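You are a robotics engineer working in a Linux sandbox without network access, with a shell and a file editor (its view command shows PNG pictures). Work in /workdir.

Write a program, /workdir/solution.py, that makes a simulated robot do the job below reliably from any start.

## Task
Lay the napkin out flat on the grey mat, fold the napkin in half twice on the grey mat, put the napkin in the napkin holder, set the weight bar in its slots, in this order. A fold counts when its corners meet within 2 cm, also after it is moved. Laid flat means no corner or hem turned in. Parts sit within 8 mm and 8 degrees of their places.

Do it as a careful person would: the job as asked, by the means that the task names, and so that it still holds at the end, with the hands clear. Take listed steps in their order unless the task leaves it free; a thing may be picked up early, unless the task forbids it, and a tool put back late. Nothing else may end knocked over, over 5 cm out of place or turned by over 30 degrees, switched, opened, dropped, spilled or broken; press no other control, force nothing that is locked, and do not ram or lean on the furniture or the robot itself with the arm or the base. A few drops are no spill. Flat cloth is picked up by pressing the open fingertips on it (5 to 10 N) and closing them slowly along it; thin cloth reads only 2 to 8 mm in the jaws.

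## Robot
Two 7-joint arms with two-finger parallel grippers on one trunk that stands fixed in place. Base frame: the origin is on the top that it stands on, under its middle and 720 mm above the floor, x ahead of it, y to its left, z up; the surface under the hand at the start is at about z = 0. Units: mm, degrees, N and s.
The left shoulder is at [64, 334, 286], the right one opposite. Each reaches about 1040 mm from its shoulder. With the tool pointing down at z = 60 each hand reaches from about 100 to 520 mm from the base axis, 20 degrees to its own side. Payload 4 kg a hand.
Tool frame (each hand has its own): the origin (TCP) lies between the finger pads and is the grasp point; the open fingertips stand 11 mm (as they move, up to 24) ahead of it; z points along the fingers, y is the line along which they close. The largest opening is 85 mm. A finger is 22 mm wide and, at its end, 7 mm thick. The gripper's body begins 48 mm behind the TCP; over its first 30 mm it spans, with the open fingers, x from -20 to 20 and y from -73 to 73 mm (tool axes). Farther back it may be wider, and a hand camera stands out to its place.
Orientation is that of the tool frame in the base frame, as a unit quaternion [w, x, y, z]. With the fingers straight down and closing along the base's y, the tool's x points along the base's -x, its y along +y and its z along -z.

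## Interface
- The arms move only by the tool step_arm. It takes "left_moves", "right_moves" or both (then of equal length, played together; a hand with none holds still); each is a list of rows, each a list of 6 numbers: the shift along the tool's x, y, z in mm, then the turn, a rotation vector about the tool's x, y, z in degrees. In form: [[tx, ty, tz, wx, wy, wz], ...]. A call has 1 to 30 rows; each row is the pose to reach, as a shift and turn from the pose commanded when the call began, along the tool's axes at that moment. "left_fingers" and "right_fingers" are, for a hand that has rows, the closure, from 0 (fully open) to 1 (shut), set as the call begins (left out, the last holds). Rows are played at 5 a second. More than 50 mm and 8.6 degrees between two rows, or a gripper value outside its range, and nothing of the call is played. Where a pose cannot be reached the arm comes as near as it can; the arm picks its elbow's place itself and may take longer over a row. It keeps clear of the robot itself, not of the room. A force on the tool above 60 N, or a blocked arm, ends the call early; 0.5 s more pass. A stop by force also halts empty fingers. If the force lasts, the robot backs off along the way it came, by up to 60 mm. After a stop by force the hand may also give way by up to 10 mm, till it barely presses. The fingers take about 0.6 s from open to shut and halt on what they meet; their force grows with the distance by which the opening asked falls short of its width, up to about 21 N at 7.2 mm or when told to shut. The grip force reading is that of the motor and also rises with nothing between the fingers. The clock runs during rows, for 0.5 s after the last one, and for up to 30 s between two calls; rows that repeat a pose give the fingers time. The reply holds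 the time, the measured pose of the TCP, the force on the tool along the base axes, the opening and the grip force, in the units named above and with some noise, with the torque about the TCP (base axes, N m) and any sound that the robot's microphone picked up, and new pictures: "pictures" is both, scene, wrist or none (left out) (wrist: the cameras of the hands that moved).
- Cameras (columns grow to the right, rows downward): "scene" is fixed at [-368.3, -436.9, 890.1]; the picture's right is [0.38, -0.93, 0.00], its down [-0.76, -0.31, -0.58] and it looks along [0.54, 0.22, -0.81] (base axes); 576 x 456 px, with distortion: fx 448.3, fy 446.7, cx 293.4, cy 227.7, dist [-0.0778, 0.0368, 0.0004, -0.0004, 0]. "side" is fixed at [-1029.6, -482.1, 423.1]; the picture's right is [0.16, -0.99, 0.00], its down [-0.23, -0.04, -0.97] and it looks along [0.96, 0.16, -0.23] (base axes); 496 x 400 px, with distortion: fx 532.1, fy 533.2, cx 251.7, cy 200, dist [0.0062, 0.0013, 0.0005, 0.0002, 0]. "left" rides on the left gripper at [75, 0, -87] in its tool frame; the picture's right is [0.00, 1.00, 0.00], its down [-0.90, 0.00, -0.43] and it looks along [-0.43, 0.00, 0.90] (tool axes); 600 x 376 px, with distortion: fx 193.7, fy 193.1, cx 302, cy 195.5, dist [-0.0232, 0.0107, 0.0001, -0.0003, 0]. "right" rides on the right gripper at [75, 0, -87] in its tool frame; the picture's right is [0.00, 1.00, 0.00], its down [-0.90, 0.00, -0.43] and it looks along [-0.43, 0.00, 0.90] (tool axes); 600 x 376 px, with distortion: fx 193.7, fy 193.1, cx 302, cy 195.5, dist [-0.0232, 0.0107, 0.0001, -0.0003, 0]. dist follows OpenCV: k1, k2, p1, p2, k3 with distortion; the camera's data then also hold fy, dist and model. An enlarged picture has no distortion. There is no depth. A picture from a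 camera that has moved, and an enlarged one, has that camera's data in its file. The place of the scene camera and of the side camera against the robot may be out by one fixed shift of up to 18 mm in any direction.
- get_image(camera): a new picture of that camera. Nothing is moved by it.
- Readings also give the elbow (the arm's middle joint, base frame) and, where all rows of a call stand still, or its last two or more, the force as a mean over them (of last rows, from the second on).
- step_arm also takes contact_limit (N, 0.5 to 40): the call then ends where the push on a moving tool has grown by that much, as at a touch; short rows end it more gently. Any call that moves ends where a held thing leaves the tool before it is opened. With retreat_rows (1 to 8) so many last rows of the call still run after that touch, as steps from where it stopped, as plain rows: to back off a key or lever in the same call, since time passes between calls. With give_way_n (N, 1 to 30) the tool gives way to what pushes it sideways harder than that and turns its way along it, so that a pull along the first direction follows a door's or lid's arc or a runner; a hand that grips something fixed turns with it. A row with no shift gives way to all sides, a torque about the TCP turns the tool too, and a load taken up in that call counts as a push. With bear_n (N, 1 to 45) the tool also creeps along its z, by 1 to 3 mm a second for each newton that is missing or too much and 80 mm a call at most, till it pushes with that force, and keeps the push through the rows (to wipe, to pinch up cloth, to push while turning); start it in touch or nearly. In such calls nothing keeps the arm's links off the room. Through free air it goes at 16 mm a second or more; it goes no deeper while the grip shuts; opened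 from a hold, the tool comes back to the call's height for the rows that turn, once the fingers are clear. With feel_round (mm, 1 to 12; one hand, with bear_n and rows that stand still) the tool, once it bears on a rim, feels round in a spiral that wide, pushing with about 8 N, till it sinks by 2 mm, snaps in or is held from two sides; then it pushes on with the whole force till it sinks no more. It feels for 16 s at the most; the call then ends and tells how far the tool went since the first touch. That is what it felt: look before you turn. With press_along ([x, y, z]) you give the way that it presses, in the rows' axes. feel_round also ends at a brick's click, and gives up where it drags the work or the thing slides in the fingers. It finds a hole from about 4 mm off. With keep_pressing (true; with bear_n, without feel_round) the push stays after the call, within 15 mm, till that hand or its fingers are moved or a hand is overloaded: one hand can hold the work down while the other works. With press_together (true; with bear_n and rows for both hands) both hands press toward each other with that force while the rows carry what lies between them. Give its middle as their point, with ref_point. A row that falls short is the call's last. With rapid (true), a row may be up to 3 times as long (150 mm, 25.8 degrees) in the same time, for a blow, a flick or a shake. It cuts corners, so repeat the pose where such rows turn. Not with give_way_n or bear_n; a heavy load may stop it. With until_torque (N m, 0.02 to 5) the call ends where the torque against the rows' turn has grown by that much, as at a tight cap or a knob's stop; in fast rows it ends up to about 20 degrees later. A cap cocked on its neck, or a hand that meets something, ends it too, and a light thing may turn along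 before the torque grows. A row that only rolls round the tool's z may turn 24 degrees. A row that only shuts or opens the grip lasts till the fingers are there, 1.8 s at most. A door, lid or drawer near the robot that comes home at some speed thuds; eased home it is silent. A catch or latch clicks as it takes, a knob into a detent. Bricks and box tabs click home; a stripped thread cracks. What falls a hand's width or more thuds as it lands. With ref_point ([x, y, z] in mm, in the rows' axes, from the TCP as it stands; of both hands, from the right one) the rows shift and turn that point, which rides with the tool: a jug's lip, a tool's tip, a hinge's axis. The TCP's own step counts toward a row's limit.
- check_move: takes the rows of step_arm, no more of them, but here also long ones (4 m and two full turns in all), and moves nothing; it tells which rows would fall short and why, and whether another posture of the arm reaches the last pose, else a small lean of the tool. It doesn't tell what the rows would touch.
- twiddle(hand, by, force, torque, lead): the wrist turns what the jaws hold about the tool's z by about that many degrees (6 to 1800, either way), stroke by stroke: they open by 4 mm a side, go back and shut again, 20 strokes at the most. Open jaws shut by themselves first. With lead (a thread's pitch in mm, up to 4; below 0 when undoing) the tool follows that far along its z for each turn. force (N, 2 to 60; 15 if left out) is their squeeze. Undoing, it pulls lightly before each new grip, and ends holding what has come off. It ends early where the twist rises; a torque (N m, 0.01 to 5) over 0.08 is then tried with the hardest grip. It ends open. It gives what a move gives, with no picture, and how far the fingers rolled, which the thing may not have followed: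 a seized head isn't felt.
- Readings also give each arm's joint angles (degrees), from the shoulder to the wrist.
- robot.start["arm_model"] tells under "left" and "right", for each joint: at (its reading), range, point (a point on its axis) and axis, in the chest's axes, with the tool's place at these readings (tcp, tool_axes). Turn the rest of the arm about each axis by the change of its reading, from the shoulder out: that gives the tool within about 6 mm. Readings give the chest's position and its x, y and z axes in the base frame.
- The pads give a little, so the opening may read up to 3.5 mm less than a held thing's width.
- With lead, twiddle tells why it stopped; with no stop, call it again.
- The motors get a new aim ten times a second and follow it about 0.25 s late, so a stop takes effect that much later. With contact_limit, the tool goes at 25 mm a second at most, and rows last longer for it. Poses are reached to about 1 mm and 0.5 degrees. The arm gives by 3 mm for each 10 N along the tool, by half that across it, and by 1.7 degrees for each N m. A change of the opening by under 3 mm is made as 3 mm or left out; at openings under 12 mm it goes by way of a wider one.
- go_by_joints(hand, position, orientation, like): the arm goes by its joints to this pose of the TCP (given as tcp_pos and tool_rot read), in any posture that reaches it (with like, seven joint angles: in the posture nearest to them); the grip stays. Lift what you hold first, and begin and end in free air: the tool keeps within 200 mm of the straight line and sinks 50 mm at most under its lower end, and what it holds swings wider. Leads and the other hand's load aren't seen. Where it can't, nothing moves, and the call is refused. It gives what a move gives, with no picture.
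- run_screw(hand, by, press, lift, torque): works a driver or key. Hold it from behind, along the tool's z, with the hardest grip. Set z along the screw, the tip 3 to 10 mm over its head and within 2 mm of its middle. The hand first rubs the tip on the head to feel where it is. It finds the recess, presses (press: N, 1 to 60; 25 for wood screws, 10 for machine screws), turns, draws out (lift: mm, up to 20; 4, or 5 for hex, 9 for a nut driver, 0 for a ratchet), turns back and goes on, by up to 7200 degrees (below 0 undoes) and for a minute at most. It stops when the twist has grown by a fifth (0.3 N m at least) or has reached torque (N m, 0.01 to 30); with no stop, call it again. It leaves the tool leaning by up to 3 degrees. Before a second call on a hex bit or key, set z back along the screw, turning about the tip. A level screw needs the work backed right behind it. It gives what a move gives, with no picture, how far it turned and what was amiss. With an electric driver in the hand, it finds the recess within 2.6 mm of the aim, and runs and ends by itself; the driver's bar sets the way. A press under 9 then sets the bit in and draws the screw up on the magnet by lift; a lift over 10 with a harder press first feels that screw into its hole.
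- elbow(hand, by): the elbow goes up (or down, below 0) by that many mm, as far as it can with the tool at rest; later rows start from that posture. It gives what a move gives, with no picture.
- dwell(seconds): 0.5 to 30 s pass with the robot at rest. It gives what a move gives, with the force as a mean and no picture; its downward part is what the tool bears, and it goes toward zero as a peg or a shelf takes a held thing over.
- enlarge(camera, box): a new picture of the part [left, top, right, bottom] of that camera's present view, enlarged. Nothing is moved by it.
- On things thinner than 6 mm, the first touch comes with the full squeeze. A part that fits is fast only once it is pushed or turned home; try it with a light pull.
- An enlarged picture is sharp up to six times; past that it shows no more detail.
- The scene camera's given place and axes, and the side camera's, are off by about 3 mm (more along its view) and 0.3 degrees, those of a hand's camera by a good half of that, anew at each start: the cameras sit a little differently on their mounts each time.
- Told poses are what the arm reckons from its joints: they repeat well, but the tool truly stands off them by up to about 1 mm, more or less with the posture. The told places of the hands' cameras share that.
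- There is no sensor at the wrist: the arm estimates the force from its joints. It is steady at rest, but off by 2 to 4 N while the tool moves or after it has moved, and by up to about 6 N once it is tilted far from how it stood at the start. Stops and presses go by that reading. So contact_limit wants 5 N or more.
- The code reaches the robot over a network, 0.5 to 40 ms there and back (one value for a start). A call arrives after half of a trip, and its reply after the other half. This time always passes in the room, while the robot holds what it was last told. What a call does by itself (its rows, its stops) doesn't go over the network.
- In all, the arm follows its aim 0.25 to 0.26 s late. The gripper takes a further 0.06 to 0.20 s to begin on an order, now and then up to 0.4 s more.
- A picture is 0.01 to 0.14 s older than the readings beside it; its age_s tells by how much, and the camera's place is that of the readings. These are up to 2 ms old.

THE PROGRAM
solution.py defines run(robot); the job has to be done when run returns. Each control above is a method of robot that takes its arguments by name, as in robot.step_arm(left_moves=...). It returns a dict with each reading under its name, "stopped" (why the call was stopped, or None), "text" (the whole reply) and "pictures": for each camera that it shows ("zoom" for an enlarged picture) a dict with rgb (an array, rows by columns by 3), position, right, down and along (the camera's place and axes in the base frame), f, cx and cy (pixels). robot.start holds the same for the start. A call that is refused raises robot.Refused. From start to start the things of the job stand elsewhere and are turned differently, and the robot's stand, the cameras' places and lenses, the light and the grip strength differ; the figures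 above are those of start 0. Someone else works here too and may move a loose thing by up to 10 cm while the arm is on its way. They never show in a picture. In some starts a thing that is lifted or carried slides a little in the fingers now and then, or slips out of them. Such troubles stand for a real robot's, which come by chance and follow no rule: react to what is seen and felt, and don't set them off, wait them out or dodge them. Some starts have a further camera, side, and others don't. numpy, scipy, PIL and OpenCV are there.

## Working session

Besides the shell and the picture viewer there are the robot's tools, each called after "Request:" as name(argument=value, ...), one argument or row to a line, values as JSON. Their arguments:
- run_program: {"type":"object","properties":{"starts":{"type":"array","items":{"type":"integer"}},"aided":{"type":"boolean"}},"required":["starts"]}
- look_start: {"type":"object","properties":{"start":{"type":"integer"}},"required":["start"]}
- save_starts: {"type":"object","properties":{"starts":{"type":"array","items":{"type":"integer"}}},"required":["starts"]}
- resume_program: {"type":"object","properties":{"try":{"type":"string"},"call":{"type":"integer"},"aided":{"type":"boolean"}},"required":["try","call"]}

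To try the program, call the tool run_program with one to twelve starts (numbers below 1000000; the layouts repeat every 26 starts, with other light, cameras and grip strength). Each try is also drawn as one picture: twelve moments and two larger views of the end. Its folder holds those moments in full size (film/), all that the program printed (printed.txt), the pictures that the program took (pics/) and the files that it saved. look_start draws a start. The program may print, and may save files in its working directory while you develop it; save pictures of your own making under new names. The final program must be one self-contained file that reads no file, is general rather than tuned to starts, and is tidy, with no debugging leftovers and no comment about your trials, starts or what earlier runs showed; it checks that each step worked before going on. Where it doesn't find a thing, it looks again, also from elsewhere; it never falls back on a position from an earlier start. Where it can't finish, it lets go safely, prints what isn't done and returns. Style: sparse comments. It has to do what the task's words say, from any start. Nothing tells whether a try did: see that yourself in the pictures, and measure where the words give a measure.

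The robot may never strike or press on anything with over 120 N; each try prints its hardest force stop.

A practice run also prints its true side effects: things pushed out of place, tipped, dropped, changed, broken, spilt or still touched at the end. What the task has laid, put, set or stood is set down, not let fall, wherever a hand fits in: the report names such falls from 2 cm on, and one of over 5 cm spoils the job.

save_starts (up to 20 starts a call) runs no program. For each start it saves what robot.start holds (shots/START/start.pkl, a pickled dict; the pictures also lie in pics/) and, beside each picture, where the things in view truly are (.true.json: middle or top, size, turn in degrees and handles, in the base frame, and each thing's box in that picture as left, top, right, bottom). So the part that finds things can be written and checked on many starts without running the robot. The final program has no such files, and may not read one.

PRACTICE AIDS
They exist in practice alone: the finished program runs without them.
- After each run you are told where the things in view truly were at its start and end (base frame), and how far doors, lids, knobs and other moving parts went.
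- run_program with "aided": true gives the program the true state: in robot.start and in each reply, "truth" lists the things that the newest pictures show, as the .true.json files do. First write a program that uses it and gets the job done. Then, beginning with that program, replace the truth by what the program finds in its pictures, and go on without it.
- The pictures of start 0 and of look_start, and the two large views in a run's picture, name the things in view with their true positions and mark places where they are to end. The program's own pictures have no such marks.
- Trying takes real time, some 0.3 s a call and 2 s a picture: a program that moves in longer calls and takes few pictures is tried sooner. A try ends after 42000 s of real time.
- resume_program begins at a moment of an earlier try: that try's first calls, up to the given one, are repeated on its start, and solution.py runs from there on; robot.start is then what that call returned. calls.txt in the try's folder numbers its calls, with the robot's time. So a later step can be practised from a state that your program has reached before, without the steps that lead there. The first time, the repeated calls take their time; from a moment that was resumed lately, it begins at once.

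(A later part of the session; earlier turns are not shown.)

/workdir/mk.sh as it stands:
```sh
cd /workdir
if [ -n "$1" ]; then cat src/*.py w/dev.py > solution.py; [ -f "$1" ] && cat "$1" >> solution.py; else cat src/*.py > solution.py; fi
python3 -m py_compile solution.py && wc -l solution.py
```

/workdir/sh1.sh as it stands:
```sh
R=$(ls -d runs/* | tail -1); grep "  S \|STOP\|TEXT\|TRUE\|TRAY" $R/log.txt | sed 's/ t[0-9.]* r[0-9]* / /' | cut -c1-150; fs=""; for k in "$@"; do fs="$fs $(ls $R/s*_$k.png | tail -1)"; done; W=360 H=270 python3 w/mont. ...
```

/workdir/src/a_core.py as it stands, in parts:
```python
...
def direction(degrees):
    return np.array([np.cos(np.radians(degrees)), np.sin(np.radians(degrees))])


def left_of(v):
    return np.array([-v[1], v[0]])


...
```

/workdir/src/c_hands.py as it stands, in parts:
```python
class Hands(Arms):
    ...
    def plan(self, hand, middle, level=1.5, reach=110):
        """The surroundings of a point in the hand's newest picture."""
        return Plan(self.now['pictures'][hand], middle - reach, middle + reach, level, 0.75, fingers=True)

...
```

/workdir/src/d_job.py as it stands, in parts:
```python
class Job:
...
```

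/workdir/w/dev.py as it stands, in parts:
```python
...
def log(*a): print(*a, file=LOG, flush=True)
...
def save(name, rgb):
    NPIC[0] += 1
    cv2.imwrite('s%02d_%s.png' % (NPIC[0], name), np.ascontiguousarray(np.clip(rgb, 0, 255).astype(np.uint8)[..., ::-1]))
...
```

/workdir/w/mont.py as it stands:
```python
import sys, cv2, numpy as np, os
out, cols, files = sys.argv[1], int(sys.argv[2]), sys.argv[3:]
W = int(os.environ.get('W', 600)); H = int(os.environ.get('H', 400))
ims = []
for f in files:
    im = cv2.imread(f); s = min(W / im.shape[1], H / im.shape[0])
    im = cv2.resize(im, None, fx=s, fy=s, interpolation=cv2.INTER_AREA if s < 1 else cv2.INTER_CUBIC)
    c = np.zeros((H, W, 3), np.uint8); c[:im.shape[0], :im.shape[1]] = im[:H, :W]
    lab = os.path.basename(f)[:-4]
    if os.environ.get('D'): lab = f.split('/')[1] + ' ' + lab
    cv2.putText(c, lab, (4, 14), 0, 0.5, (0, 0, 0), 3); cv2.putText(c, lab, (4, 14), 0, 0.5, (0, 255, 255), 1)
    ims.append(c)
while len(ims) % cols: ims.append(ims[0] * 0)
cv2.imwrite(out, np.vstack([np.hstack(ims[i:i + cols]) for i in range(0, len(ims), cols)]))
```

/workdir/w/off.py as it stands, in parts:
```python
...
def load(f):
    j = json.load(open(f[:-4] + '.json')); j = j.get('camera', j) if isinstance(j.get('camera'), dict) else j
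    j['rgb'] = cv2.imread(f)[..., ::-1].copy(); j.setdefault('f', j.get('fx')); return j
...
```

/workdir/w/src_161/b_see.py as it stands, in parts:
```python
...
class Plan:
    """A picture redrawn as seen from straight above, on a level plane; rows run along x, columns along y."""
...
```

```bash
cd /workdir && for s in 53 58 59 60 61 63; do echo == $s; grep "LOCATE HOLDER" runs/162_start$s/log.txt | cut -c17-60 | paste - - - -; awk '/X trail/ {f=1} f&&/EDGE|put_away|TRAY/ {print substr($0,1,190); n++} n>4 {exit}' runs/162_start$s/log.txt | sed 's/l\[[^]]*\] F\[[^]]*\] w[0-9.]* //'; done; grep "  U \|CORNER" runs/162_start54/log.txt | cut -c1-150
```

```text
== 53
 z20 score 0.51 [  99.9 -582.1] 0.00	 z20 score 0.46 [ 100.5 -582.3] 0.00	 z20 score 0.52 [  99.9 -582.1] 0.00	 z20 score 0.45 [  99.7 -583.1] 0.00
put_away:12      t248.9 r755 r[34,-581,33] F[2,2,-2] w2.3 | [[200,-661,5],[187,-659,12],[201,-658,12],[203,-665,5]] 0.24 77.0
   EDGE [ 101. -562.] 0 [ 197.  -562.3]
put_away:1       t249.6 r762 r[33,-584,27] F[0,1,-1] w2.3 | [[200,-661,5],[187,-659,12],[201,-658,13],[203,-665,5]] 0.24 73.0
put_away:1       t250.8 r770 r[33,-584,27] F[0,1,-1] w43.6 | [[200,-661,5],[187,-659,12],[201,-658,12],[203,-665,5]] 0.26 37.0
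   TRAY middle [ 103. -577.] turn 3.7 len [192.0, 184.0, 187.0, 194.0] truth [104.0, -576.0, 8.0]
== 58
 z20 score 0.51 [  97.9 -580.1] 0.00	 z20 score 0.46 [  97.7 -580.3] 0.00	 z20 score 0.50 [  97.9 -580.1] 0.00	 z20 score 0.45 [  97.7 -581.1] 0.00
 z20 score 0.50 [  97.9 -580.9] 0.00	 z20 score 0.46 [  97.7 -580.3] 0.00	 z20 score 0.51 [  97.9 -580.1] 0.00	 z20 score 0.46 [  97.7 -580.3] 0.00
 z20 score 0.50 [  97.9 -580.9] 0.00	 z20 score 0.45 [  97.7 -581.1] 0.00	 z20 score 0.50 [  98.7 -580.9] 0.00	 z20 score 0.45 [  97.7 -580.3] 0.00
put_away:12      t271.6 r795 r[31,-580,32] F[-1,0,-1] w2.0 | [[191,-683,5],[173,-691,9],[189,-692,10],[187,-692,5]] 0.24 69.0
   EDGE [  98. -560.] 0 [ 237.  -560.3]
put_away:2       t272.6 r804 r[4,-581,27] F[-1,-2,0] w2.0 | [[164,-684,5],[147,-692,9],[163,-693,10],[161,-693,5]] 0.25 66.0
put_away:1       t273.8 r810 r[4,-581,27] F[-1,-2,-1] w44.0 | [[164,-684,5],[148,-692,10],[163,-693,11],[161,-693,5]] 0.27 33.0
   TRAY middle [  79.7 -591.5] turn -7.4 len [199.0, 191.0, 186.0, 196.0] truth [82.0, -591.0, 8.0]
== 59
 z20 score 0.54 [  99.1 -582.1] 0.00	 z20 score 0.46 [ 100.1 -583.1] 0.50	 z20 score 0.55 [  97.9 -581.3] 0.00	 z20 score 0.45 [  99.7 -582.3] 0.00
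 z20 score 0.53 [  98.7 -582.1] 0.00	 z20 score 0.43 [  97.7 -583.5] 0.00	 z20 score 0.54 [  98.7 -582.9] 0.00	 z20 score 0.43 [  98.5 -583.1] 0.00
 z20 score 0.53 [  97.9 -583.3] 0.00	 z20 score 0.43 [  98.5 -583.5] 0.00	 z20 score 0.53 [  98.7 -582.9] 0.00	 z20 score 0.43 [  98.5 -583.1] 0.00
 z20 score 0.53 [  97.9 -582.9] 0.00	 z20 score 0.43 [  97.7 -583.1] 0.00		
put_away:12      t251.2 r763 r[35,-583,33] F[-2,0,-1] w1.9 | [[193,-684,5],[174,-691,9],[190,-694,8],[191,-691,5]] 0.24 62.0
   EDGE [ 100. -563.] 0 [ 229.7 -561.9]
put_away:2       t252.1 r772 r[6,-585,27] F[0,-2,0] w1.9 | [[167,-685,5],[147,-693,9],[164,-694,10],[165,-693,5]] 0.24 61.0
put_away:1       t253.3 r779 r[5,-584,27] F[0,-1,-1] w44.0 | [[166,-685,5],[148,-693,9],[164,-694,10],[165,-693,5]] 0.26 32.0
   TRAY middle [  82.3 -597.2] turn -6.0 len [194.0, 187.0, 181.0, 192.0] truth [83.0, -593.0, 8.0]
== 60
 z20 score 0.56 [ 101.1 -580.9] 0.00	 z20 score 0.49 [ 100.1 -581.1] 0.00	 z20 score 0.56 [ 100.3 -580.9] 0.00	 z20 score 0.48 [  99.3 -581.1] 0.00
 z20 score 0.56 [ 101.9 -579.3] 0.00	 z20 score 0.48 [ 100.5 -580.3] 0.00	 z20 score 0.56 [ 101.1 -579.3] 0.00	 z20 score 0.48 [ 100.9 -580.3] 0.00
 z20 score 0.56 [ 101.1 -580.1] 0.00	 z20 score 0.48 [ 100.1 -580.3] 0.00	 z20 score 0.56 [ 101.1 -579.3] 0.00	 z20 score 0.48 [ 100.1 -580.3] 0.00
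 z20 score 0.56 [ 101.1 -579.3] 0.00	 z20 score 0.48 [ 100.1 -580.3] 0.00		
put_away:12      t250.9 r746 r[35,-579,34] F[0,0,2] w1.9 | [[194,-681,5],[175,-692,9],[191,-689,11],[192,-692,5]] 0.24 63.0
   EDGE [ 100. -561.] 0 [ 223.6 -561.1]
put_away:2       t251.9 r754 r[6,-581,27] F[0,1,2] w1.9 | [[169,-681,5],[150,-693,8],[166,-690,11],[168,-692,5]] 0.24 62.0
put_away:1       t253.0 r762 r[6,-582,27] F[-1,1,2] w43.9 | [[170,-681,5],[153,-693,10],[167,-689,12],[168,-692,5]] 0.26 29.0
   TRAY middle [  84.8 -593.8] turn -6.6 len [197.0, 186.0, 180.0, 195.0] truth [84.0, -593.0, 8.0]
== 61
 z20 score 0.55 [ 101.1 -582.1] 0.00	 z20 score 0.46 [ 101.7 -582.3] 0.00	 z20 score 0.57 [ 101.1 -582.1] 0.00	 z20 score 0.46 [ 101.7 -582.3] 0.00
put_away:12      t256.4 r791 r[35,-582,32] F[0,-1,0] w1.9 | [[195,-682,5],[177,-692,10],[192,-694,11],[194,-692,5]] 0.24 69.0
   EDGE [ 102. -562.] 0 [ 233.5 -562.3]
put_away:2       t257.3 r800 r[8,-583,27] F[0,-2,1] w1.9 | [[169,-683,5],[151,-693,10],[167,-694,12],[168,-693,5]] 0.24 67.0
put_away:1       t258.5 r806 r[8,-583,28] F[0,-2,1] w44.5 | [[170,-683,5],[153,-693,10],[167,-694,12],[168,-693,5]] 0.27 29.0
   TRAY middle [  88.4 -595.2] turn -7.8 len [193.0, 187.0, 181.0, 190.0] truth [87.0, -592.0, 8.0]
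== 63
 z20 score 0.55 [  95.9 -580.9] 0.00	 z20 score 0.49 [  96.5 -581.1] 0.00	 z20 score 0.55 [  95.9 -580.9] 0.00	 z20 score 0.49 [  96.5 -581.1] 0.00
put_away:12      t247.6 r748 r[31,-583,34] F[0,1,1] w2.4 | [[195,-656,6],[188,-650,11],[196,-652,11],[195,-665,6]] 0.23 70.0
   EDGE [  97. -561.] 0 [ 184.8 -561.1]
put_away:1       t248.3 r754 r[31,-581,27] F[1,-1,1] w2.4 | [[195,-656,6],[189,-650,11],[196,-652,11],[195,-665,6]] 0.24 64.0
put_away:1       t249.4 r761 r[31,-581,27] F[1,-1,1] w43.6 | [[195,-656,6],[187,-651,12],[196,-652,11],[195,-665,6]] 0.27 34.0
   TRAY middle [  92.  -574.2] turn 4.2 len [200.0, 184.0, 196.0, 188.0] truth [96.0, -574.0, 8.0]
   CORNER [312.  74.] ([311.4, 74.4], -72, 14)
   CORNER [ 382. -188.] ([372.6, -193.2], -3, 83)
   CORNER [425.  93.] ([426.0, 92.7], -173, -90)
   CORNER [ 409. -279.] ([405.4, -286.2], 86, 180)
   CORNER [403.  83.] ([409.5, 78.0], 180, -93)
   CORNER [ 403. -297.] ([382.6, -297.7], 82, 178)
   CORNER [409.  78.] ([408.2, 77.6], 179, -90)
   CORNER [ 383. -298.] ([381.6, -296.7], 79, 180)
  U f0 l est-guess [4, 1] err [11, 0] stripe 37.661333867813724
  U f0 r est-guess [14, 4] err [-4, -1] stripe 33.02382498167048
  U f3 r est-guess [-12, 2] err [-37, 6] stripe 33.02382498167048
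  U f3 r est-guess [11, -5] err [-2, -2] stripe 33.02382498167048
```

```bash
cd /workdir && for s in 53 58 60 62; do echo == $s; awk '/TRUE folds 2/ {f=1} f&&/EDGE|put_away|SEEN|TRUE|  P / {print substr($0,1,170); n++} /X trail/ {exit}' runs/162_start$s/log.txt | grep -v "put_away:[0-9]* .*l\[xx" | sed 's/l\[[^]]*\] F\[[^]]*\] w[0-9.]* //; s/ r[0-9]* r/ r/'; done; ls runs/162_start58/*.png | head -40; D=1 W=330 H=330 python3 w/mont.py w/m0.png 4 runs/162_start5[38]/s*_trail.png runs/162_start6[02]/s*_trail.png $(for s in 53 58 60 62; do ls runs/162_start$s/s*_tray.png | head -1; done)
```

```text
== 53
   TRUE folds 2 open 0.25 top 31.0 mid [314.0, -14.0, 5.0] d03 5 d12 5 spread 17.2 [[399,77,1],[402,71,15],[401,73,10],[402,81,1]]
put_away:12      t231.7 r[381,-400,200] F[0,1,-2] w0.0 | [[399,77,1],[402,71,15],[401,73,10],[402,81,1]] 0.25 31.0
   EDGE [314. -12.] -90 [ 314.4 -106.1]
  P next_step run right -2.86 -3.00 6.9 2.3
put_away:5       t240.8 r[313,-171,87] F[0,0,-1] w2.3 | [[391,-48,1],[392,-62,16],[391,-61,11],[395,-44,1]] 0.18 110.0
put_away:22      t245.7 r[299,-608,90] F[1,-1,-1] w2.3 | [[442,-594,1],[433,-601,16],[434,-601,11],[447,-595,1]] 0.18 112.0
== 58
   TRUE folds 2 open 0.27 top 24.0 mid [336.0, -12.0, 4.0] d03 8 d12 10 spread 12.7 [[419,75,1],[423,75,7],[424,85,7],[427,77,1]]
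put_away:12      t255.0 r[380,-399,201] F[0,0,-2] w0.0 | [[419,75,1],[423,75,7],[424,85,7],[427,77,1]] 0.27 24.0
   EDGE [335.  -8.] -90 [ 336. -104.]
  P next_step run right -3.09 -3.00 8.1 2.0
put_away:5       t263.4 r[335,-168,87] F[-2,-2,-1] w2.0 | [[436,-55,1],[444,-66,6],[445,-52,6],[446,-55,2]] 0.19 113.0
put_away:22      t268.5 r[298,-606,92] F[-1,-1,-1] w2.0 | [[448,-619,1],[443,-633,6],[455,-625,6],[453,-627,2]] 0.19 116.0
== 60
   TRUE folds 2 open 0.26 top 25.0 mid [318.0, -15.0, 4.0] d03 9 d12 10 spread 10.1 [[409,64,1],[415,63,3],[411,72,3],[418,65,1]]
put_away:12      t234.6 r[380,-399,200] F[0,0,0] w0.0 | [[409,64,1],[415,63,3],[411,72,3],[418,65,1]] 0.26 25.0
   EDGE [316. -11.] -95 [ 307.7 -106.7]
  P next_step run right -3.55 -3.00 5.6 1.9
put_away:5       t242.8 r[301,-170,88] F[-1,-1,0] w1.9 | [[411,-66,1],[420,-81,6],[417,-67,8],[420,-66,1]] 0.18 105.0
put_away:23      t247.9 r[299,-607,90] F[0,0,1] w1.9 | [[452,-615,1],[446,-633,6],[455,-620,8],[458,-623,1]] 0.19 103.0
== 62
   TRUE folds 2 open 0.27 top 29.0 mid [341.0, -14.0, 5.0] d03 7 d12 4 spread 13.4 [[423,79,1],[424,76,11],[426,77,8],[428,84,1]]
put_away:12      t254.1 r[379,-400,200] F[-1,-1,0] w0.0 | [[423,79,1],[424,76,11],[426,77,8],[428,84,1]] 0.27 29.0
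   EDGE [342. -12.] -88 [ 345.  -107.3]
  P next_step run right -3.44 -3.00 7.8 3.2
put_away:6       t263.3 r[346,-171,86] F[1,0,0] w2.7 | [[415,-49,1],[417,-66,6],[417,-49,5],[420,-44,1]] 0.18 103.0
put_away:22      t268.5 r[301,-605,89] F[0,1,-1] w2.7 | [[443,-584,1],[431,-597,5],[445,-586,5],[450,-585,1]] 0.19 107.0
runs/162_start58/film.png
runs/162_start58/s01_survey.png
runs/162_start58/s02_letgo.png
runs/162_start58/s03_survey.png
runs/162_start58/s04_survey.png
runs/162_start58/s05_survey.png
runs/162_start58/s06_corner.png
runs/162_start58/s07_corner.png
runs/162_start58/s08_survey.png
runs/162_start58/s09_survey.png
runs/162_start58/s10_survey.png
runs/162_start58/s11_corner.png
runs/162_start58/s12_corner.png
runs/162_start58/s13_corner.png
runs/162_start58/s14_corner.png
runs/162_start58/s15_corner.png
runs/162_start58/s16_corner.png
runs/162_start58/s17_up.png
runs/162_start58/s18_up.png
runs/162_start58/s19_survey.png
runs/162_start58/s20_aroundl.png
runs/162_start58/s21_oc.png
runs/162_start58/s22_heldl.png
runs/162_start58/s23_oc.png
runs/162_start58/s24_survey.png
runs/162_start58/s25_trail.png
runs/162_start58/s26_tray.png
runs/162_start58/s27_up.png
runs/162_start58/s28_tray.png
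runs/162_start58/s29_up.png
runs/162_start58/s30_letgo.png
runs/162_start58/s31_letgo.png
runs/162_start58/s32_letgo.png
runs/162_start58/s33_letgo.png
runs/162_start58/s34_letgo.png
```

View /workdir/w/m0.png

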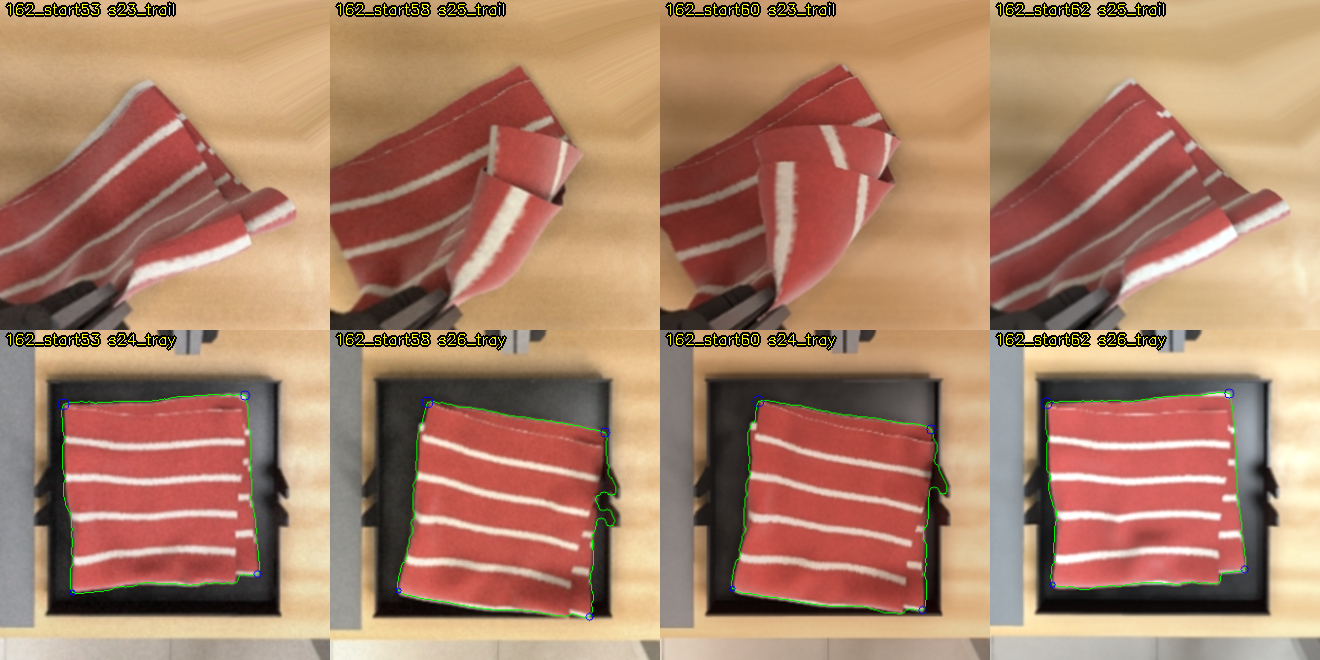

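```bash
cd /workdir && cat > bl.sh <<'E'
# usage: bl.sh RUN_startN [max lines] : the log of the bar placing
awk '/TRAY/ {n=NR} {a[NR]=$0} END {for (i=n+1;i<=NR;i++) print a[i]}' /workdir/runs/$1/log.txt | grep -v "HOLDER\|TRUE\|^look\|  U " | sed 's/l\[[^]]*\] F\[[^]]*\] w[0-9.]* //; s/ r[0-9]* r/ r/; s/| \[\[.*\]\] [0-9.]* [0-9.]*//; s/  */ /g' | head -${2:-30} | cut -c1-140
E
for s in 52 56; do echo == $s; sh bl.sh 162_start$s 36; done; for s in 58 59 60; do echo == $s; sh bl.sh 162_start$s 20; done
```

```text
== 52
 LOCATE BAR z10 score 0.25 [ 604.3 -569.7] 89.50
take_bar:12 t289.7 r[586,-570,82] F[2,3,1] w50.4 
 LOCATE BAR z10 score 0.25 [ 598.5 -567.5] 269.50
take_bar:1 t291.4 r[603,-569,46] F[2,2,0] w50.4 
take_bar:4 t293.1 r[602,-568,15] F[3,1,0] w50.4 
take_bar:1 t294.2 r[603,-567,16] F[2,2,0] w24.8 
carry_bar:26 t299.9 r[304,-582,31] F[-1,0,0] w24.8 
 LOCATE BAR z24 score 0.31 [ 307.6 -589.2] 90.00
carry_bar:10 t302.7 r[96,-583,64] F[-1,0,0] w24.4 
carry_bar:1 t303.4 r[95,-584,64] F[-1,1,-1] w24.4 
set_bar:7 t304.4 r[96,-584,62] F[-1,0,0] w24.4 STOP 2 (right hand): the force on the tool changed by as much as was asked; the commanded pos
set_bar:1 t305.1 r[96,-583,64] F[-1,-1,-1] w24.4 
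carry_bar:1 t305.9 r[96,-581,64] F[-2,0,0] w24.4 
set_bar:7 t306.9 r[96,-580,61] F[-2,-1,0] w24.4 STOP 2 (right hand): the force on the tool changed by as much as was asked; the commanded po
set_bar:1 t307.6 r[96,-582,64] F[-2,0,-1] w24.4 
carry_bar:1 t308.3 r[96,-586,64] F[-2,0,0] w24.4 
set_bar:7 t309.4 r[96,-586,61] F[-1,1,1] w24.4 STOP 2 (right hand): the force on the tool changed by as much as was asked; the commanded pos
set_bar:1 t310.1 r[95,-586,64] F[-1,0,-1] w24.4 
carry_bar:1 t310.8 r[99,-584,64] F[-2,0,-1] w24.4 
set_bar:7 t312.4 r[99,-582,47] F[0,2,0] w24.8 STOP 5 (right hand): the force on the tool changed by as much as was asked; the commanded pose
set_bar:1 t313.1 r[99,-583,64] F[-1,0,-1] w24.4 
carry_bar:1 t313.8 r[93,-584,63] F[-1,0,0] w24.4 
set_bar:7 t315.3 r[92,-584,50] F[0,0,1] w24.8 STOP 5 (right hand): the force on the tool changed by as much as was asked; the commanded pose
set_bar:1 t316.0 r[92,-584,64] F[-2,0,0] w24.8 
carry_bar:1 t316.7 r[96,-579,63] F[-2,-3,-1] w24.8 
set_bar:7 t317.9 r[96,-578,55] F[-2,-2,-1] w24.8 STOP 4 (right hand): the force on the tool changed by as much as was asked; the commanded p
set_bar:1 t318.6 r[96,-577,64] F[-1,-1,0] w24.8 
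carry_bar:1 t319.3 r[95,-590,64] F[-2,0,-1] w24.8 
set_bar:7 t320.9 r[96,-589,50] F[-2,-2,3] w24.8 STOP 5 (right hand): the force on the tool changed by as much as was asked; the commanded po
set_bar:1 t321.6 r[96,-589,63] F[-2,0,0] w24.8 
carry_bar:1 t322.3 r[96,-584,63] F[-2,-1,0] w24.8 
set_bar:7 t323.8 r[96,-583,50] F[-1,-2,1] w24.8 STOP 5 (right hand): the force on the tool changed by as much as was asked; the commanded po
set_bar:1 t324.5 r[96,-583,63] F[-2,-1,-1] w24.8 
set_bar:6 t326.0 r[96,-583,50] F[-1,0,1] w24.8 STOP 5 (right hand): the force on the tool changed by as much as was asked; the commanded pos
set_bar:1 t327.1 r[96,-584,50] F[-1,0,0] w50.0 
set_bar:2 t328.2 r[96,-583,126] F[-1,0,1] w50.0 
== 56
 LOCATE BAR z10 score 0.17 [ 596.3 -571.7] 90.25
take_bar:12 t307.3 r[581,-573,82] F[0,0,2] w50.4 
 LOCATE BAR z10 score 0.19 [ 600.5 -569.9] 270.25
take_bar:1 t308.3 r[603,-569,45] F[0,0,0] w50.4 
take_bar:4 t310.0 r[604,-570,16] F[1,-1,2] w50.4 
take_bar:1 t311.1 r[605,-569,16] F[1,0,2] w24.8 
carry_bar:26 t316.9 r[302,-580,30] F[-1,0,-2] w24.0 
 LOCATE BAR z24 score 0.22 [ 300.4 -571.2] 99.75
carry_bar:10 t319.6 r[100,-578,65] F[5,-1,2] w24.3 
carry_bar:1 t320.4 r[97,-578,64] F[5,0,3] w24.0 
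set_bar:7 t321.9 r[95,-578,50] F[-2,1,3] w24.3 STOP 5 (right hand): the force on the tool changed by as much as was asked; the commanded pos
set_bar:1 t322.6 r[97,-579,64] F[-1,1,-1] w24.3 
carry_bar:1 t323.3 r[98,-575,64] F[-1,0,0] w24.3 
set_bar:7 t324.7 r[99,-575,53] F[0,1,2] w24.3 STOP 4 (right hand): the force on the tool changed by as much as was asked; the commanded pose
set_bar:1 t325.4 r[97,-575,64] F[0,0,0] w24.3 
carry_bar:1 t326.2 r[98,-580,64] F[0,3,1] w24.3 
set_bar:7 t327.5 r[98,-580,55] F[0,3,2] w24.3 STOP 4 (right hand): the force on the tool changed by as much as was asked; the commanded pose
set_bar:1 t328.2 r[98,-581,63] F[0,2,-2] w24.3 
carry_bar:1 t328.9 r[101,-580,64] F[-1,-1,0] w24.3 
set_bar:7 t330.4 r[101,-580,53] F[-1,1,0] w24.3 STOP 4 (right hand): the force on the tool changed by as much as was asked; the commanded po
set_bar:1 t331.2 r[101,-579,64] F[1,0,-1] w24.3 
carry_bar:1 t331.9 r[96,-579,63] F[1,0,0] w24.3 
set_bar:7 t333.5 r[95,-580,50] F[-1,-3,0] w24.3 STOP 5 (right hand): the force on the tool changed by as much as was asked; the commanded po
set_bar:1 t334.2 r[96,-578,64] F[0,-1,-1] w24.3 
carry_bar:1 t334.9 r[98,-572,63] F[0,-1,-1] w24.3 
set_bar:7 t336.4 r[98,-573,52] F[-1,0,2] w24.3 STOP 5 (right hand): the force on the tool changed by as much as was asked; the commanded pos
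set_bar:1 t337.1 r[98,-572,64] F[-1,0,-1] w24.3 
carry_bar:1 t337.9 r[99,-583,63] F[0,4,-1] w24.3 
set_bar:7 t339.2 r[97,-583,55] F[-1,3,2] w24.3 STOP 4 (right hand): the force on the tool changed by as much as was asked; the commanded pos
set_bar:1 t339.9 r[98,-585,63] F[0,3,-2] w24.3 
carry_bar:1 t340.6 r[98,-580,64] F[0,0,-1] w24.3 
set_bar:7 t342.1 r[98,-578,51] F[-1,2,3] w24.3 STOP 5 (right hand): the force on the tool changed by as much as was asked; the commanded pos
set_bar:1 t342.9 r[99,-578,64] F[0,1,-1] w24.3 
set_bar:6 t344.4 r[98,-578,51] F[0,0,1] w24.3 STOP 5 (right hand): the force on the tool changed by as much as was asked; the commanded pose
set_bar:1 t345.5 r[98,-578,51] F[0,0,2] w50.4 
set_bar:2 t346.5 r[98,-579,126] F[0,0,0] w50.4 
== 58
 LOCATE BAR z10 score 0.14 [ 422.7 -301.7] 99.50
take_bar:11 t299.0 r[440,-299,81] F[-2,1,-1] w50.5 
 LOCATE BAR z10 score 0.05 [ 409.3 -307.1] 90.25
 LETGO the weight bar is not where it was expected
let_go:1 t300.1 r[439,-299,110] F[-3,0,-2] w50.5 
 LOCATE BAR z10 score 0.14 [ 423.1 -302.9] 98.00
take_bar:11 t313.3 r[438,-301,80] F[-1,0,-1] w50.5 
 LOCATE BAR z10 score 0.05 [ 409.3 -307.9] 90.25
 LETGO the weight bar is not where it was expected
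let_go:1 t315.1 r[439,-301,110] F[-1,0,-1] w50.5 
 LOCATE BAR z10 score 0.14 [ 421.9 -301.7] 98.75
take_bar:11 t327.9 r[439,-299,81] F[-2,-1,-1] w50.5 
 LOCATE BAR z10 score 0.05 [ 409.7 -307.1] 90.00
 LETGO the weight bar is not where it was expected
let_go:1 t329.7 r[439,-298,110] F[-2,0,-1] w50.5 
 LOCATE BAR z10 score 0.15 [ 423.9 -304.9] 98.75
take_bar:11 t341.1 r[439,-302,81] F[-1,0,-2] w50.5 
 LOCATE BAR z10 score 0.04 [ 409.7 -307.9] 90.00
 LETGO the weight bar is not where it was expected
let_go:1 t342.2 r[439,-302,111] F[-1,0,-1] w50.5 
== 59
 LOCATE BAR z10 score 0.16 [ 605.1 -570.9] 93.50
take_bar:12 t290.1 r[589,-572,81] F[2,-1,2] w49.9 
 LOCATE BAR z10 score 0.20 [ 608.1 -569.9] 273.00
take_bar:1 t291.1 r[612,-570,46] F[-1,-2,0] w49.9 
take_bar:4 t292.8 r[612,-569,16] F[1,-2,1] w49.6 
take_bar:1 t293.9 r[612,-569,16] F[1,-1,2] w24.8 
carry_bar:26 t299.7 r[306,-584,28] F[-1,0,-1] w24.5 
 LOCATE BAR z24 score 0.22 [ 303.6 -572. ] 101.25
carry_bar:10 t302.5 r[103,-580,64] F[3,0,-2] w23.9 
carry_bar:1 t303.2 r[101,-581,64] F[0,2,1] w23.9 
set_bar:7 t304.4 r[100,-579,58] F[-2,4,-1] w23.9 STOP 3 (right hand): the force on the tool changed by as much as was asked; the commanded p
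set_bar:1 t305.2 r[100,-579,63] F[-1,2,-2] w23.9 
carry_bar:1 t305.9 r[102,-579,65] F[-2,1,-1] w23.9 
set_bar:7 t307.3 r[102,-578,54] F[-2,2,-2] w23.9 STOP 4 (right hand): the force on the tool changed by as much as was asked; the commanded p
set_bar:1 t308.1 r[102,-578,64] F[-1,-1,-3] w23.9 
carry_bar:1 t308.8 r[102,-585,64] F[-2,-1,-2] w23.9 
set_bar:7 t310.1 r[102,-584,56] F[-2,1,-3] w23.9 STOP 4 (right hand): the force on the tool changed by as much as was asked; the commanded p
set_bar:1 t310.9 r[102,-585,64] F[-2,0,-3] w23.9 
carry_bar:1 t311.6 r[105,-581,63] F[-2,0,-2] w23.9 
set_bar:7 t313.1 r[104,-581,51] F[-2,1,-2] w23.9 STOP 5 (right hand): the force on the tool changed by as much as was asked; the commanded p
== 60
 LOCATE BAR z10 score 0.20 [ 603.9 -570.9] 91.75
take_bar:12 t278.2 r[589,-572,81] F[-1,1,1] w50.4 
 LOCATE BAR z10 score 0.21 [ 602.9 -571.1] 271.50
take_bar:1 t279.3 r[606,-570,45] F[-1,1,1] w50.4 
take_bar:4 t281.1 r[607,-571,16] F[-1,2,1] w50.4 
take_bar:1 t282.3 r[607,-571,16] F[-2,1,2] w0.0 
 LETGO the weight bar is not in the fingers
let_go:3 t283.5 r[606,-572,110] F[-2,1,0] w0.0 
 TEXT right hand out of reach, approached as far as the arm can: row 8 (row 8: joint 6, 7 at its end (1 is at the shoulder); short by 29.0 m
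 LETGO an arm could not reach its place
let_go:1 t293.8 r[302,-501,224] F[-2,0,0] w0.0 
 TEXT right hand out of reach, approached as far as the arm can: row 7 (row 7: joint 6, 7 at its end (1 is at the shoulder); short by 5.0 mm
 LETGO an arm could not reach its place
let_go:1 t300.6 r[297,-504,224] F[0,0,1] w0.0 
 TEXT right hand out of reach, approached as far as the arm can: row 8 (row 8: joint 6, 7 at its end (1 is at the shoulder); short by 29.0 m
 LETGO an arm could not reach its place
let_go:1 t307.5 r[301,-501,225] F[-2,0,1] w0.0 
 TEXT right hand out of reach, approached as far as the arm can: row 7 (row 7: joint 6, 7 at its end (1 is at the shoulder); short by 5.0 mm
 LETGO an arm could not reach its place
let_go:1 t314.5 r[298,-506,223] F[-1,1,2] w0.0 
```

```bash
cd /workdir && ls runs/162_start56/pics | tail -32 | tr '\n' ' '; ls runs/162_start56/film; grep -n "" runs/162_start56/calls.txt | sed -n '150,165p' | cut -c1-120
```

```text
242_scene.json 242_scene.png 244_right.json 244_right.png 245_right.json 245_right.png 246_right.json 246_right.png 247_right.json 247_right.png 248_scene.json 248_scene.png 250_right.json 250_right.png 251_right.json 251_right.png 252_right.json 252_right.png 253_right.json 253_right.png 254_scene.json 254_scene.png 256_right.json 256_right.png 257_right.json 257_right.png 258_right.json 258_right.png 259_right.json 259_right.png 260_scene.json 260_scene.png 00_0s.png
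01_33s.png
02_58s.png
03_82s.png
04_109s.png
05_138s.png
06_172s.png
07_216s.png
08_270s.png
09_334s.png
10_382s.png
11_422s.png
150:150 294.1 s step_arm
151:151 297.2 s step_arm
152:152 298.5 s step_arm
153:153 300.1 s step_arm
154:154 303.5 s step_arm
155:155 307.3 s step_arm
156:156 308.3 s step_arm
157:157 310.0 s step_arm
158:158 311.1 s step_arm
159:159 316.9 s step_arm
160:160 319.6 s step_arm
161:161 320.4 s step_arm
162:162 321.9 s step_arm
163:163 322.6 s step_arm
164:164 323.3 s step_arm
165:165 324.7 s step_arm
```

```bash
cd /workdir && cat > w/e13.py <<'E'

def run(robot):
    job = Job(robot); h = job.hands
    def z(name, box): save(name, robot.enlarge(camera='right', box=box)['pictures']['zoom']['rgb'])
    save('held', robot.get_image(camera='right')['pictures']['right']['rgb'])
    z('heldz', [150, 110, 450, 298])
    for t in h.now.get('truth') or []: log(t)
E
sh mk.sh w/e13.py; for s in 56 52 59; do python3 - <<E
import glob,json
d='runs/162_start$s'
for f in sorted(glob.glob(d+'/pics/*_right.json')):
    j=json.load(open(f)); p=j.get('position')
    if abs(p[0]-415)<25 and p[2]<160 and p[1]<-550: print(f,[round(v) for v in p])
E
done
```

```text
1307 solution.py
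```

```bash
cd /workdir && for s in 56 52 59; do python3 - <<E
import glob,json
d='runs/162_start$s'
for f in sorted(glob.glob(d+'/pics/*_right.json')):
    j=json.load(open(f)); p=j.get('position') or j.get('pos') or j.get('camera_position')
    if p[2]<170 and p[1]<-540 and p[0]>330: print(f,[round(v) for v in p])
E
done | tail -22
```

```text
(no output)
```

```bash
cd /workdir && cat runs/162_start56/pics/244_right.json | head -c 700; echo; for s in 56; do python3 - <<E
import glob,json
d='runs/162_start$s'
for f in sorted(glob.glob(d+'/pics/*_right.json'))[-48:-20]:
    j=json.load(open(f)); p=j.get('position')
    print(f[-14:],[round(v) for v in p],end=' ')
E
done
```

```text
{"position": [170.2, -570.5, 400.2], "right": [-0.0008, 1.0, 0.0039], "down": [1.0, 0.0008, 0.0058], "along": [0.0058, 0.0039, -1.0], "f": 193.7, "cx": 302.0, "cy": 195.5, "fy": 193.1, "dist": [-0.0232, 0.0107, 0.0001, -0.0003, 0], "model": "radial", "age_s": 0.041}
102_right.json [406, -310, 221] 109_right.json [397, -434, 136] 127_right.json [417, -226, 137] 130_right.json [384, -347, 92] 134_right.json [467, -356, 86] 136_right.json [465, -84, 263] 147_right.json [168, -568, 400] 148_right.json [95, -579, 300] 150_right.json [399, -102, 222] 157_right.json [344, -663, 203] 158_right.json [29, -660, 141] 163_right.json [211, -598, 300] 164_right.json [129, -725, 186] 170_right.json [210, -599, 300] 171_right.json [127, -728, 187] 176_right.json [211, -599, 300] 178_right.json [127, -728, 186] 184_right.json [210, -600, 301] 185_right.json [168, -570, 400] 186_right.json [96, -578, 300] 188_right.json [430, -470, 400] 189_right.json [602, -572, 214] 193_right.json [280, -579, 163] 224_right.json [76, -576, 258] 225_right.json [171, -569, 401] 226_right.json [90, -585, 301] 227_right.json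 [428, -469, 401] 229_right.json [413, -313, 214] 
```

```bash
cd /workdir && d=runs/162_start56/pics; f52=$(python3 - <<E
import glob,json
for s in (52,53):
  for f in sorted(glob.glob('runs/162_start%d/pics/*_right.json'%s)):
    p=json.load(open(f))['position']
    if 255<p[0]<300 and 155<p[2]<170: print(f[:-5]+'.png')
E
); D=1 W=600 H=376 python3 w/mont.py w/m0.png 2 $d/189_right.png $d/193_right.png $d/226_right.png $d/227_right.png $f52
```

```text
(no output)
```

View /workdir/w/m0.png

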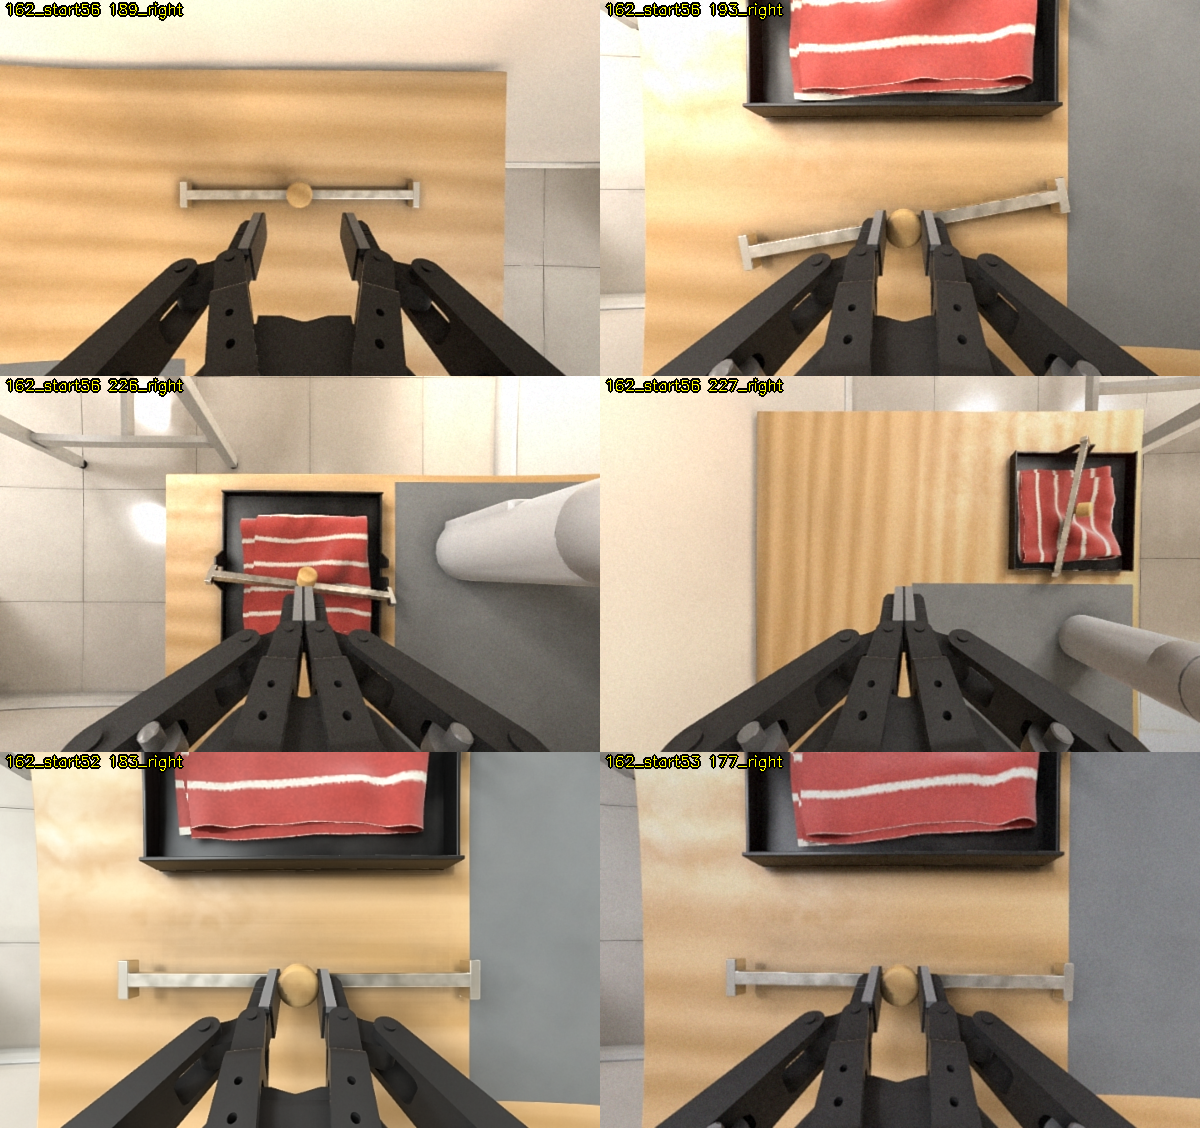

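```bash
cd /workdir && cat > w/bar1.py <<'E'
import sys,glob,json,re; sys.path.insert(0,'/workdir')
exec(open('/workdir/src/a_core.py').read()); exec(open('/workdir/src/b_see.py').read())
def load(f):
    j=json.load(open(f)); j['rgb']=cv2.imread(f[:-5]+'.png')[...,::-1]; return j
if __name__=='__main__':
    tiles=[]
    for d in sorted(glob.glob('runs/162_start*')):
        fs=[f for f in sorted(glob.glob(d+'/pics/*_right.json')) if np.linalg.norm(np.array(json.load(open(f))['position'])-[430,-470,400])<12]
        for f in (fs[0],fs[-1] if '58' in d else fs[min(len(fs)-1,2 if '62' in d else 1)]):
            P=Plan(load(f),(180,-790),(720,-300),10,2.0); im=np.clip(P.rgb,0,255).astype(np.uint8)[::-1,::-1,::-1].copy()
            tiles.append(cv2.resize(im,(200,220),interpolation=cv2.INTER_AREA))
    cv2.imwrite('w/m0.png',np.vstack([np.hstack(tiles[i:i+6]) for i in range(0,24,6)]))
E
python3 w/bar1.py
```

```text
(no output)
```

View /workdir/w/m0.png

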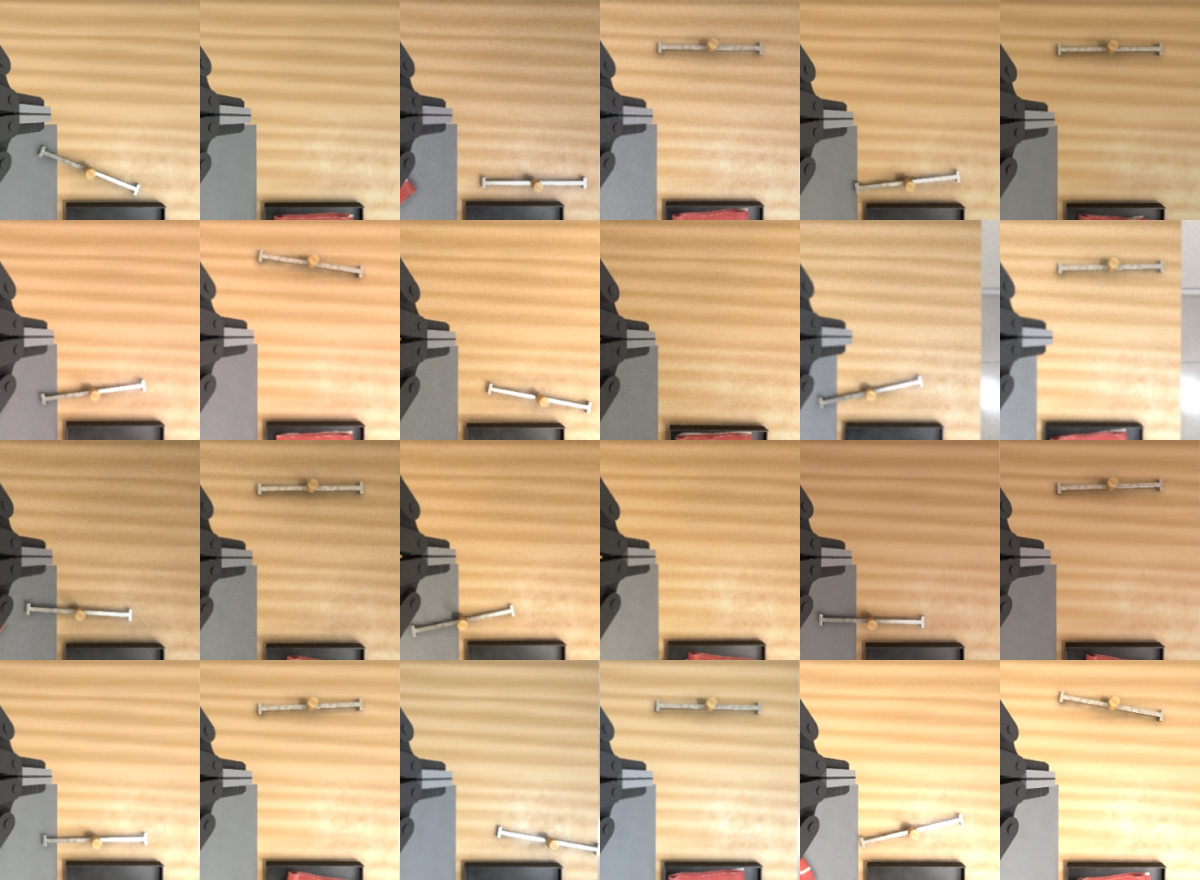

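```bash
cd /workdir && cat > w/bar2.py <<'E'
exec(open('/workdir/w/bar1.py').read().split("if __name__")[0])
import time
def bar_likeness(plan):
    colour=cv2.GaussianBlur(np.log(plan.rgb+20),(0,0),1.0/plan.cell)
    colour=(colour@MIX).astype(np.float32)
    def moved(values,d):
        return cv2.warpAffine(values,np.float32([[1,0,-d[1]/plan.cell],[0,1,-d[0]/plan.cell]]),values.shape[1::-1],borderMode=cv2.BORDER_REPLICATE)
    def ridge(d):
        a,b=(colour-moved(colour,s*d) for s in (1,-1))
        la,lb=(np.sqrt((x*x).sum(-1)) for x in (a,b))
        return np.clip(np.minimum(la,lb),0,CAP)*plan.seen
    def score(yaw):
        u,v=direction(yaw),left_of(direction(yaw))
        shaft,end=ridge(9*v),ridge(7*u)
        shaft=sum(moved(shaft,t*u) for t in (-18,-6,6,18))/4
        parts=[moved(shaft,t*u) for t in (-96,-48,48,96)]+[moved(end,a*u+b*v) for a in (-124.7,124.7) for b in (-10,10)]
        return np.exp(np.mean(np.log(np.array(parts)+EPS),0))-EPS
    return score
def best(plan,yaws,low,high,avoid=None):
    f=bar_likeness(plan); where=((plan.xy>=low)&(plan.xy<=high)).all(-1)
    S=np.array([np.where(where,f(y),0) for y in yaws]); k=np.unravel_index(S.argmax(),S.shape); p=plan.xy[k[1:]]
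    other=S.max(0)[np.linalg.norm(plan.xy-p,axis=-1)>30]
    return S[k],p,yaws[k[0]],other.max() if len(other) else 0
CAP=float(sys.argv[1]); EPS=float(sys.argv[2]); W=float(sys.argv[3])
MIX=np.array([[1,0,0],[0,1,0],[0,0,1]],float); MIX=(np.eye(3)-1/3)*W+1/3
if __name__=='__main__':
    from multiprocessing import Pool
    def one(f):
        P=Plan(load(f),(-60,-900),(800,-200),10,2.0); t=time.time()
        r=best(P,np.arange(0,180,3.),(40,-770),(705,-300)); return '%s %.3f %s %d o%.3f'%(f[14:16],r[0],r[1].astype(int),r[2],r[3])
    jobs=[]
    for d in sorted(glob.glob('runs/162_start*')):
        fs=[f for f in sorted(glob.glob(d+'/pics/*_right.json')) if np.linalg.norm(np.array(json.load(open(f))['position'])-[430,-470,400])<12]
        jobs+=[fs[0],fs[-1] if '58' in d else fs[min(len(fs)-1,2 if '62' in d else 1)]]
    with Pool(8) as p: r=p.map(one,jobs)
    for i in range(0,len(r),2): print(r[i],' | ',r[i+1])
E
nproc; time python3 w/bar2.py 0.35 0.02 3
```

```text
2
52 0.343 [ 300 -520] 69 o0.341  |  52 0.341 [ 212 -566] 90 o0.335
53 0.346 [ 270 -632] 90 o0.334  |  53 0.350 [ 602 -572] 90 o0.337
54 0.349 [ 270 -566] 96 o0.340  |  54 0.350 [ 596 -572] 90 o0.340
55 0.335 [ 224 -566] 87 o0.331  |  55 0.350 [ 612 -574] 81 o0.335
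56 0.348 [ 280 -644] 78 o0.341  |  56 0.333 [  78 -694] 0 o0.327
57 0.335 [  92 -638] 0 o0.332  |  57 0.340 [  92 -638] 0 o0.332
58 0.350 [ 296 -496] 87 o0.342  |  58 0.350 [ 600 -572] 90 o0.340
59 0.340 [ 276 -456] 102 o0.337  |  59 0.340 [ 224 -570] 87 o0.335
60 0.345 [ 274 -478] 90 o0.340  |  60 0.342 [  92 -686] 0 o0.337
61 0.336 [ 222 -566] 87 o0.331  |  61 0.347 [ 606 -572] 93 o0.334
62 0.336 [ 218 -562] 87 o0.324  |  62 0.348 [ 604 -568] 90 o0.339
63 0.338 [  94 -690] 0 o0.333  |  63 0.341 [ 606 -576] 78 o0.339
real	0m23.736s
user	0m38.890s
sys	0m3.693s
```

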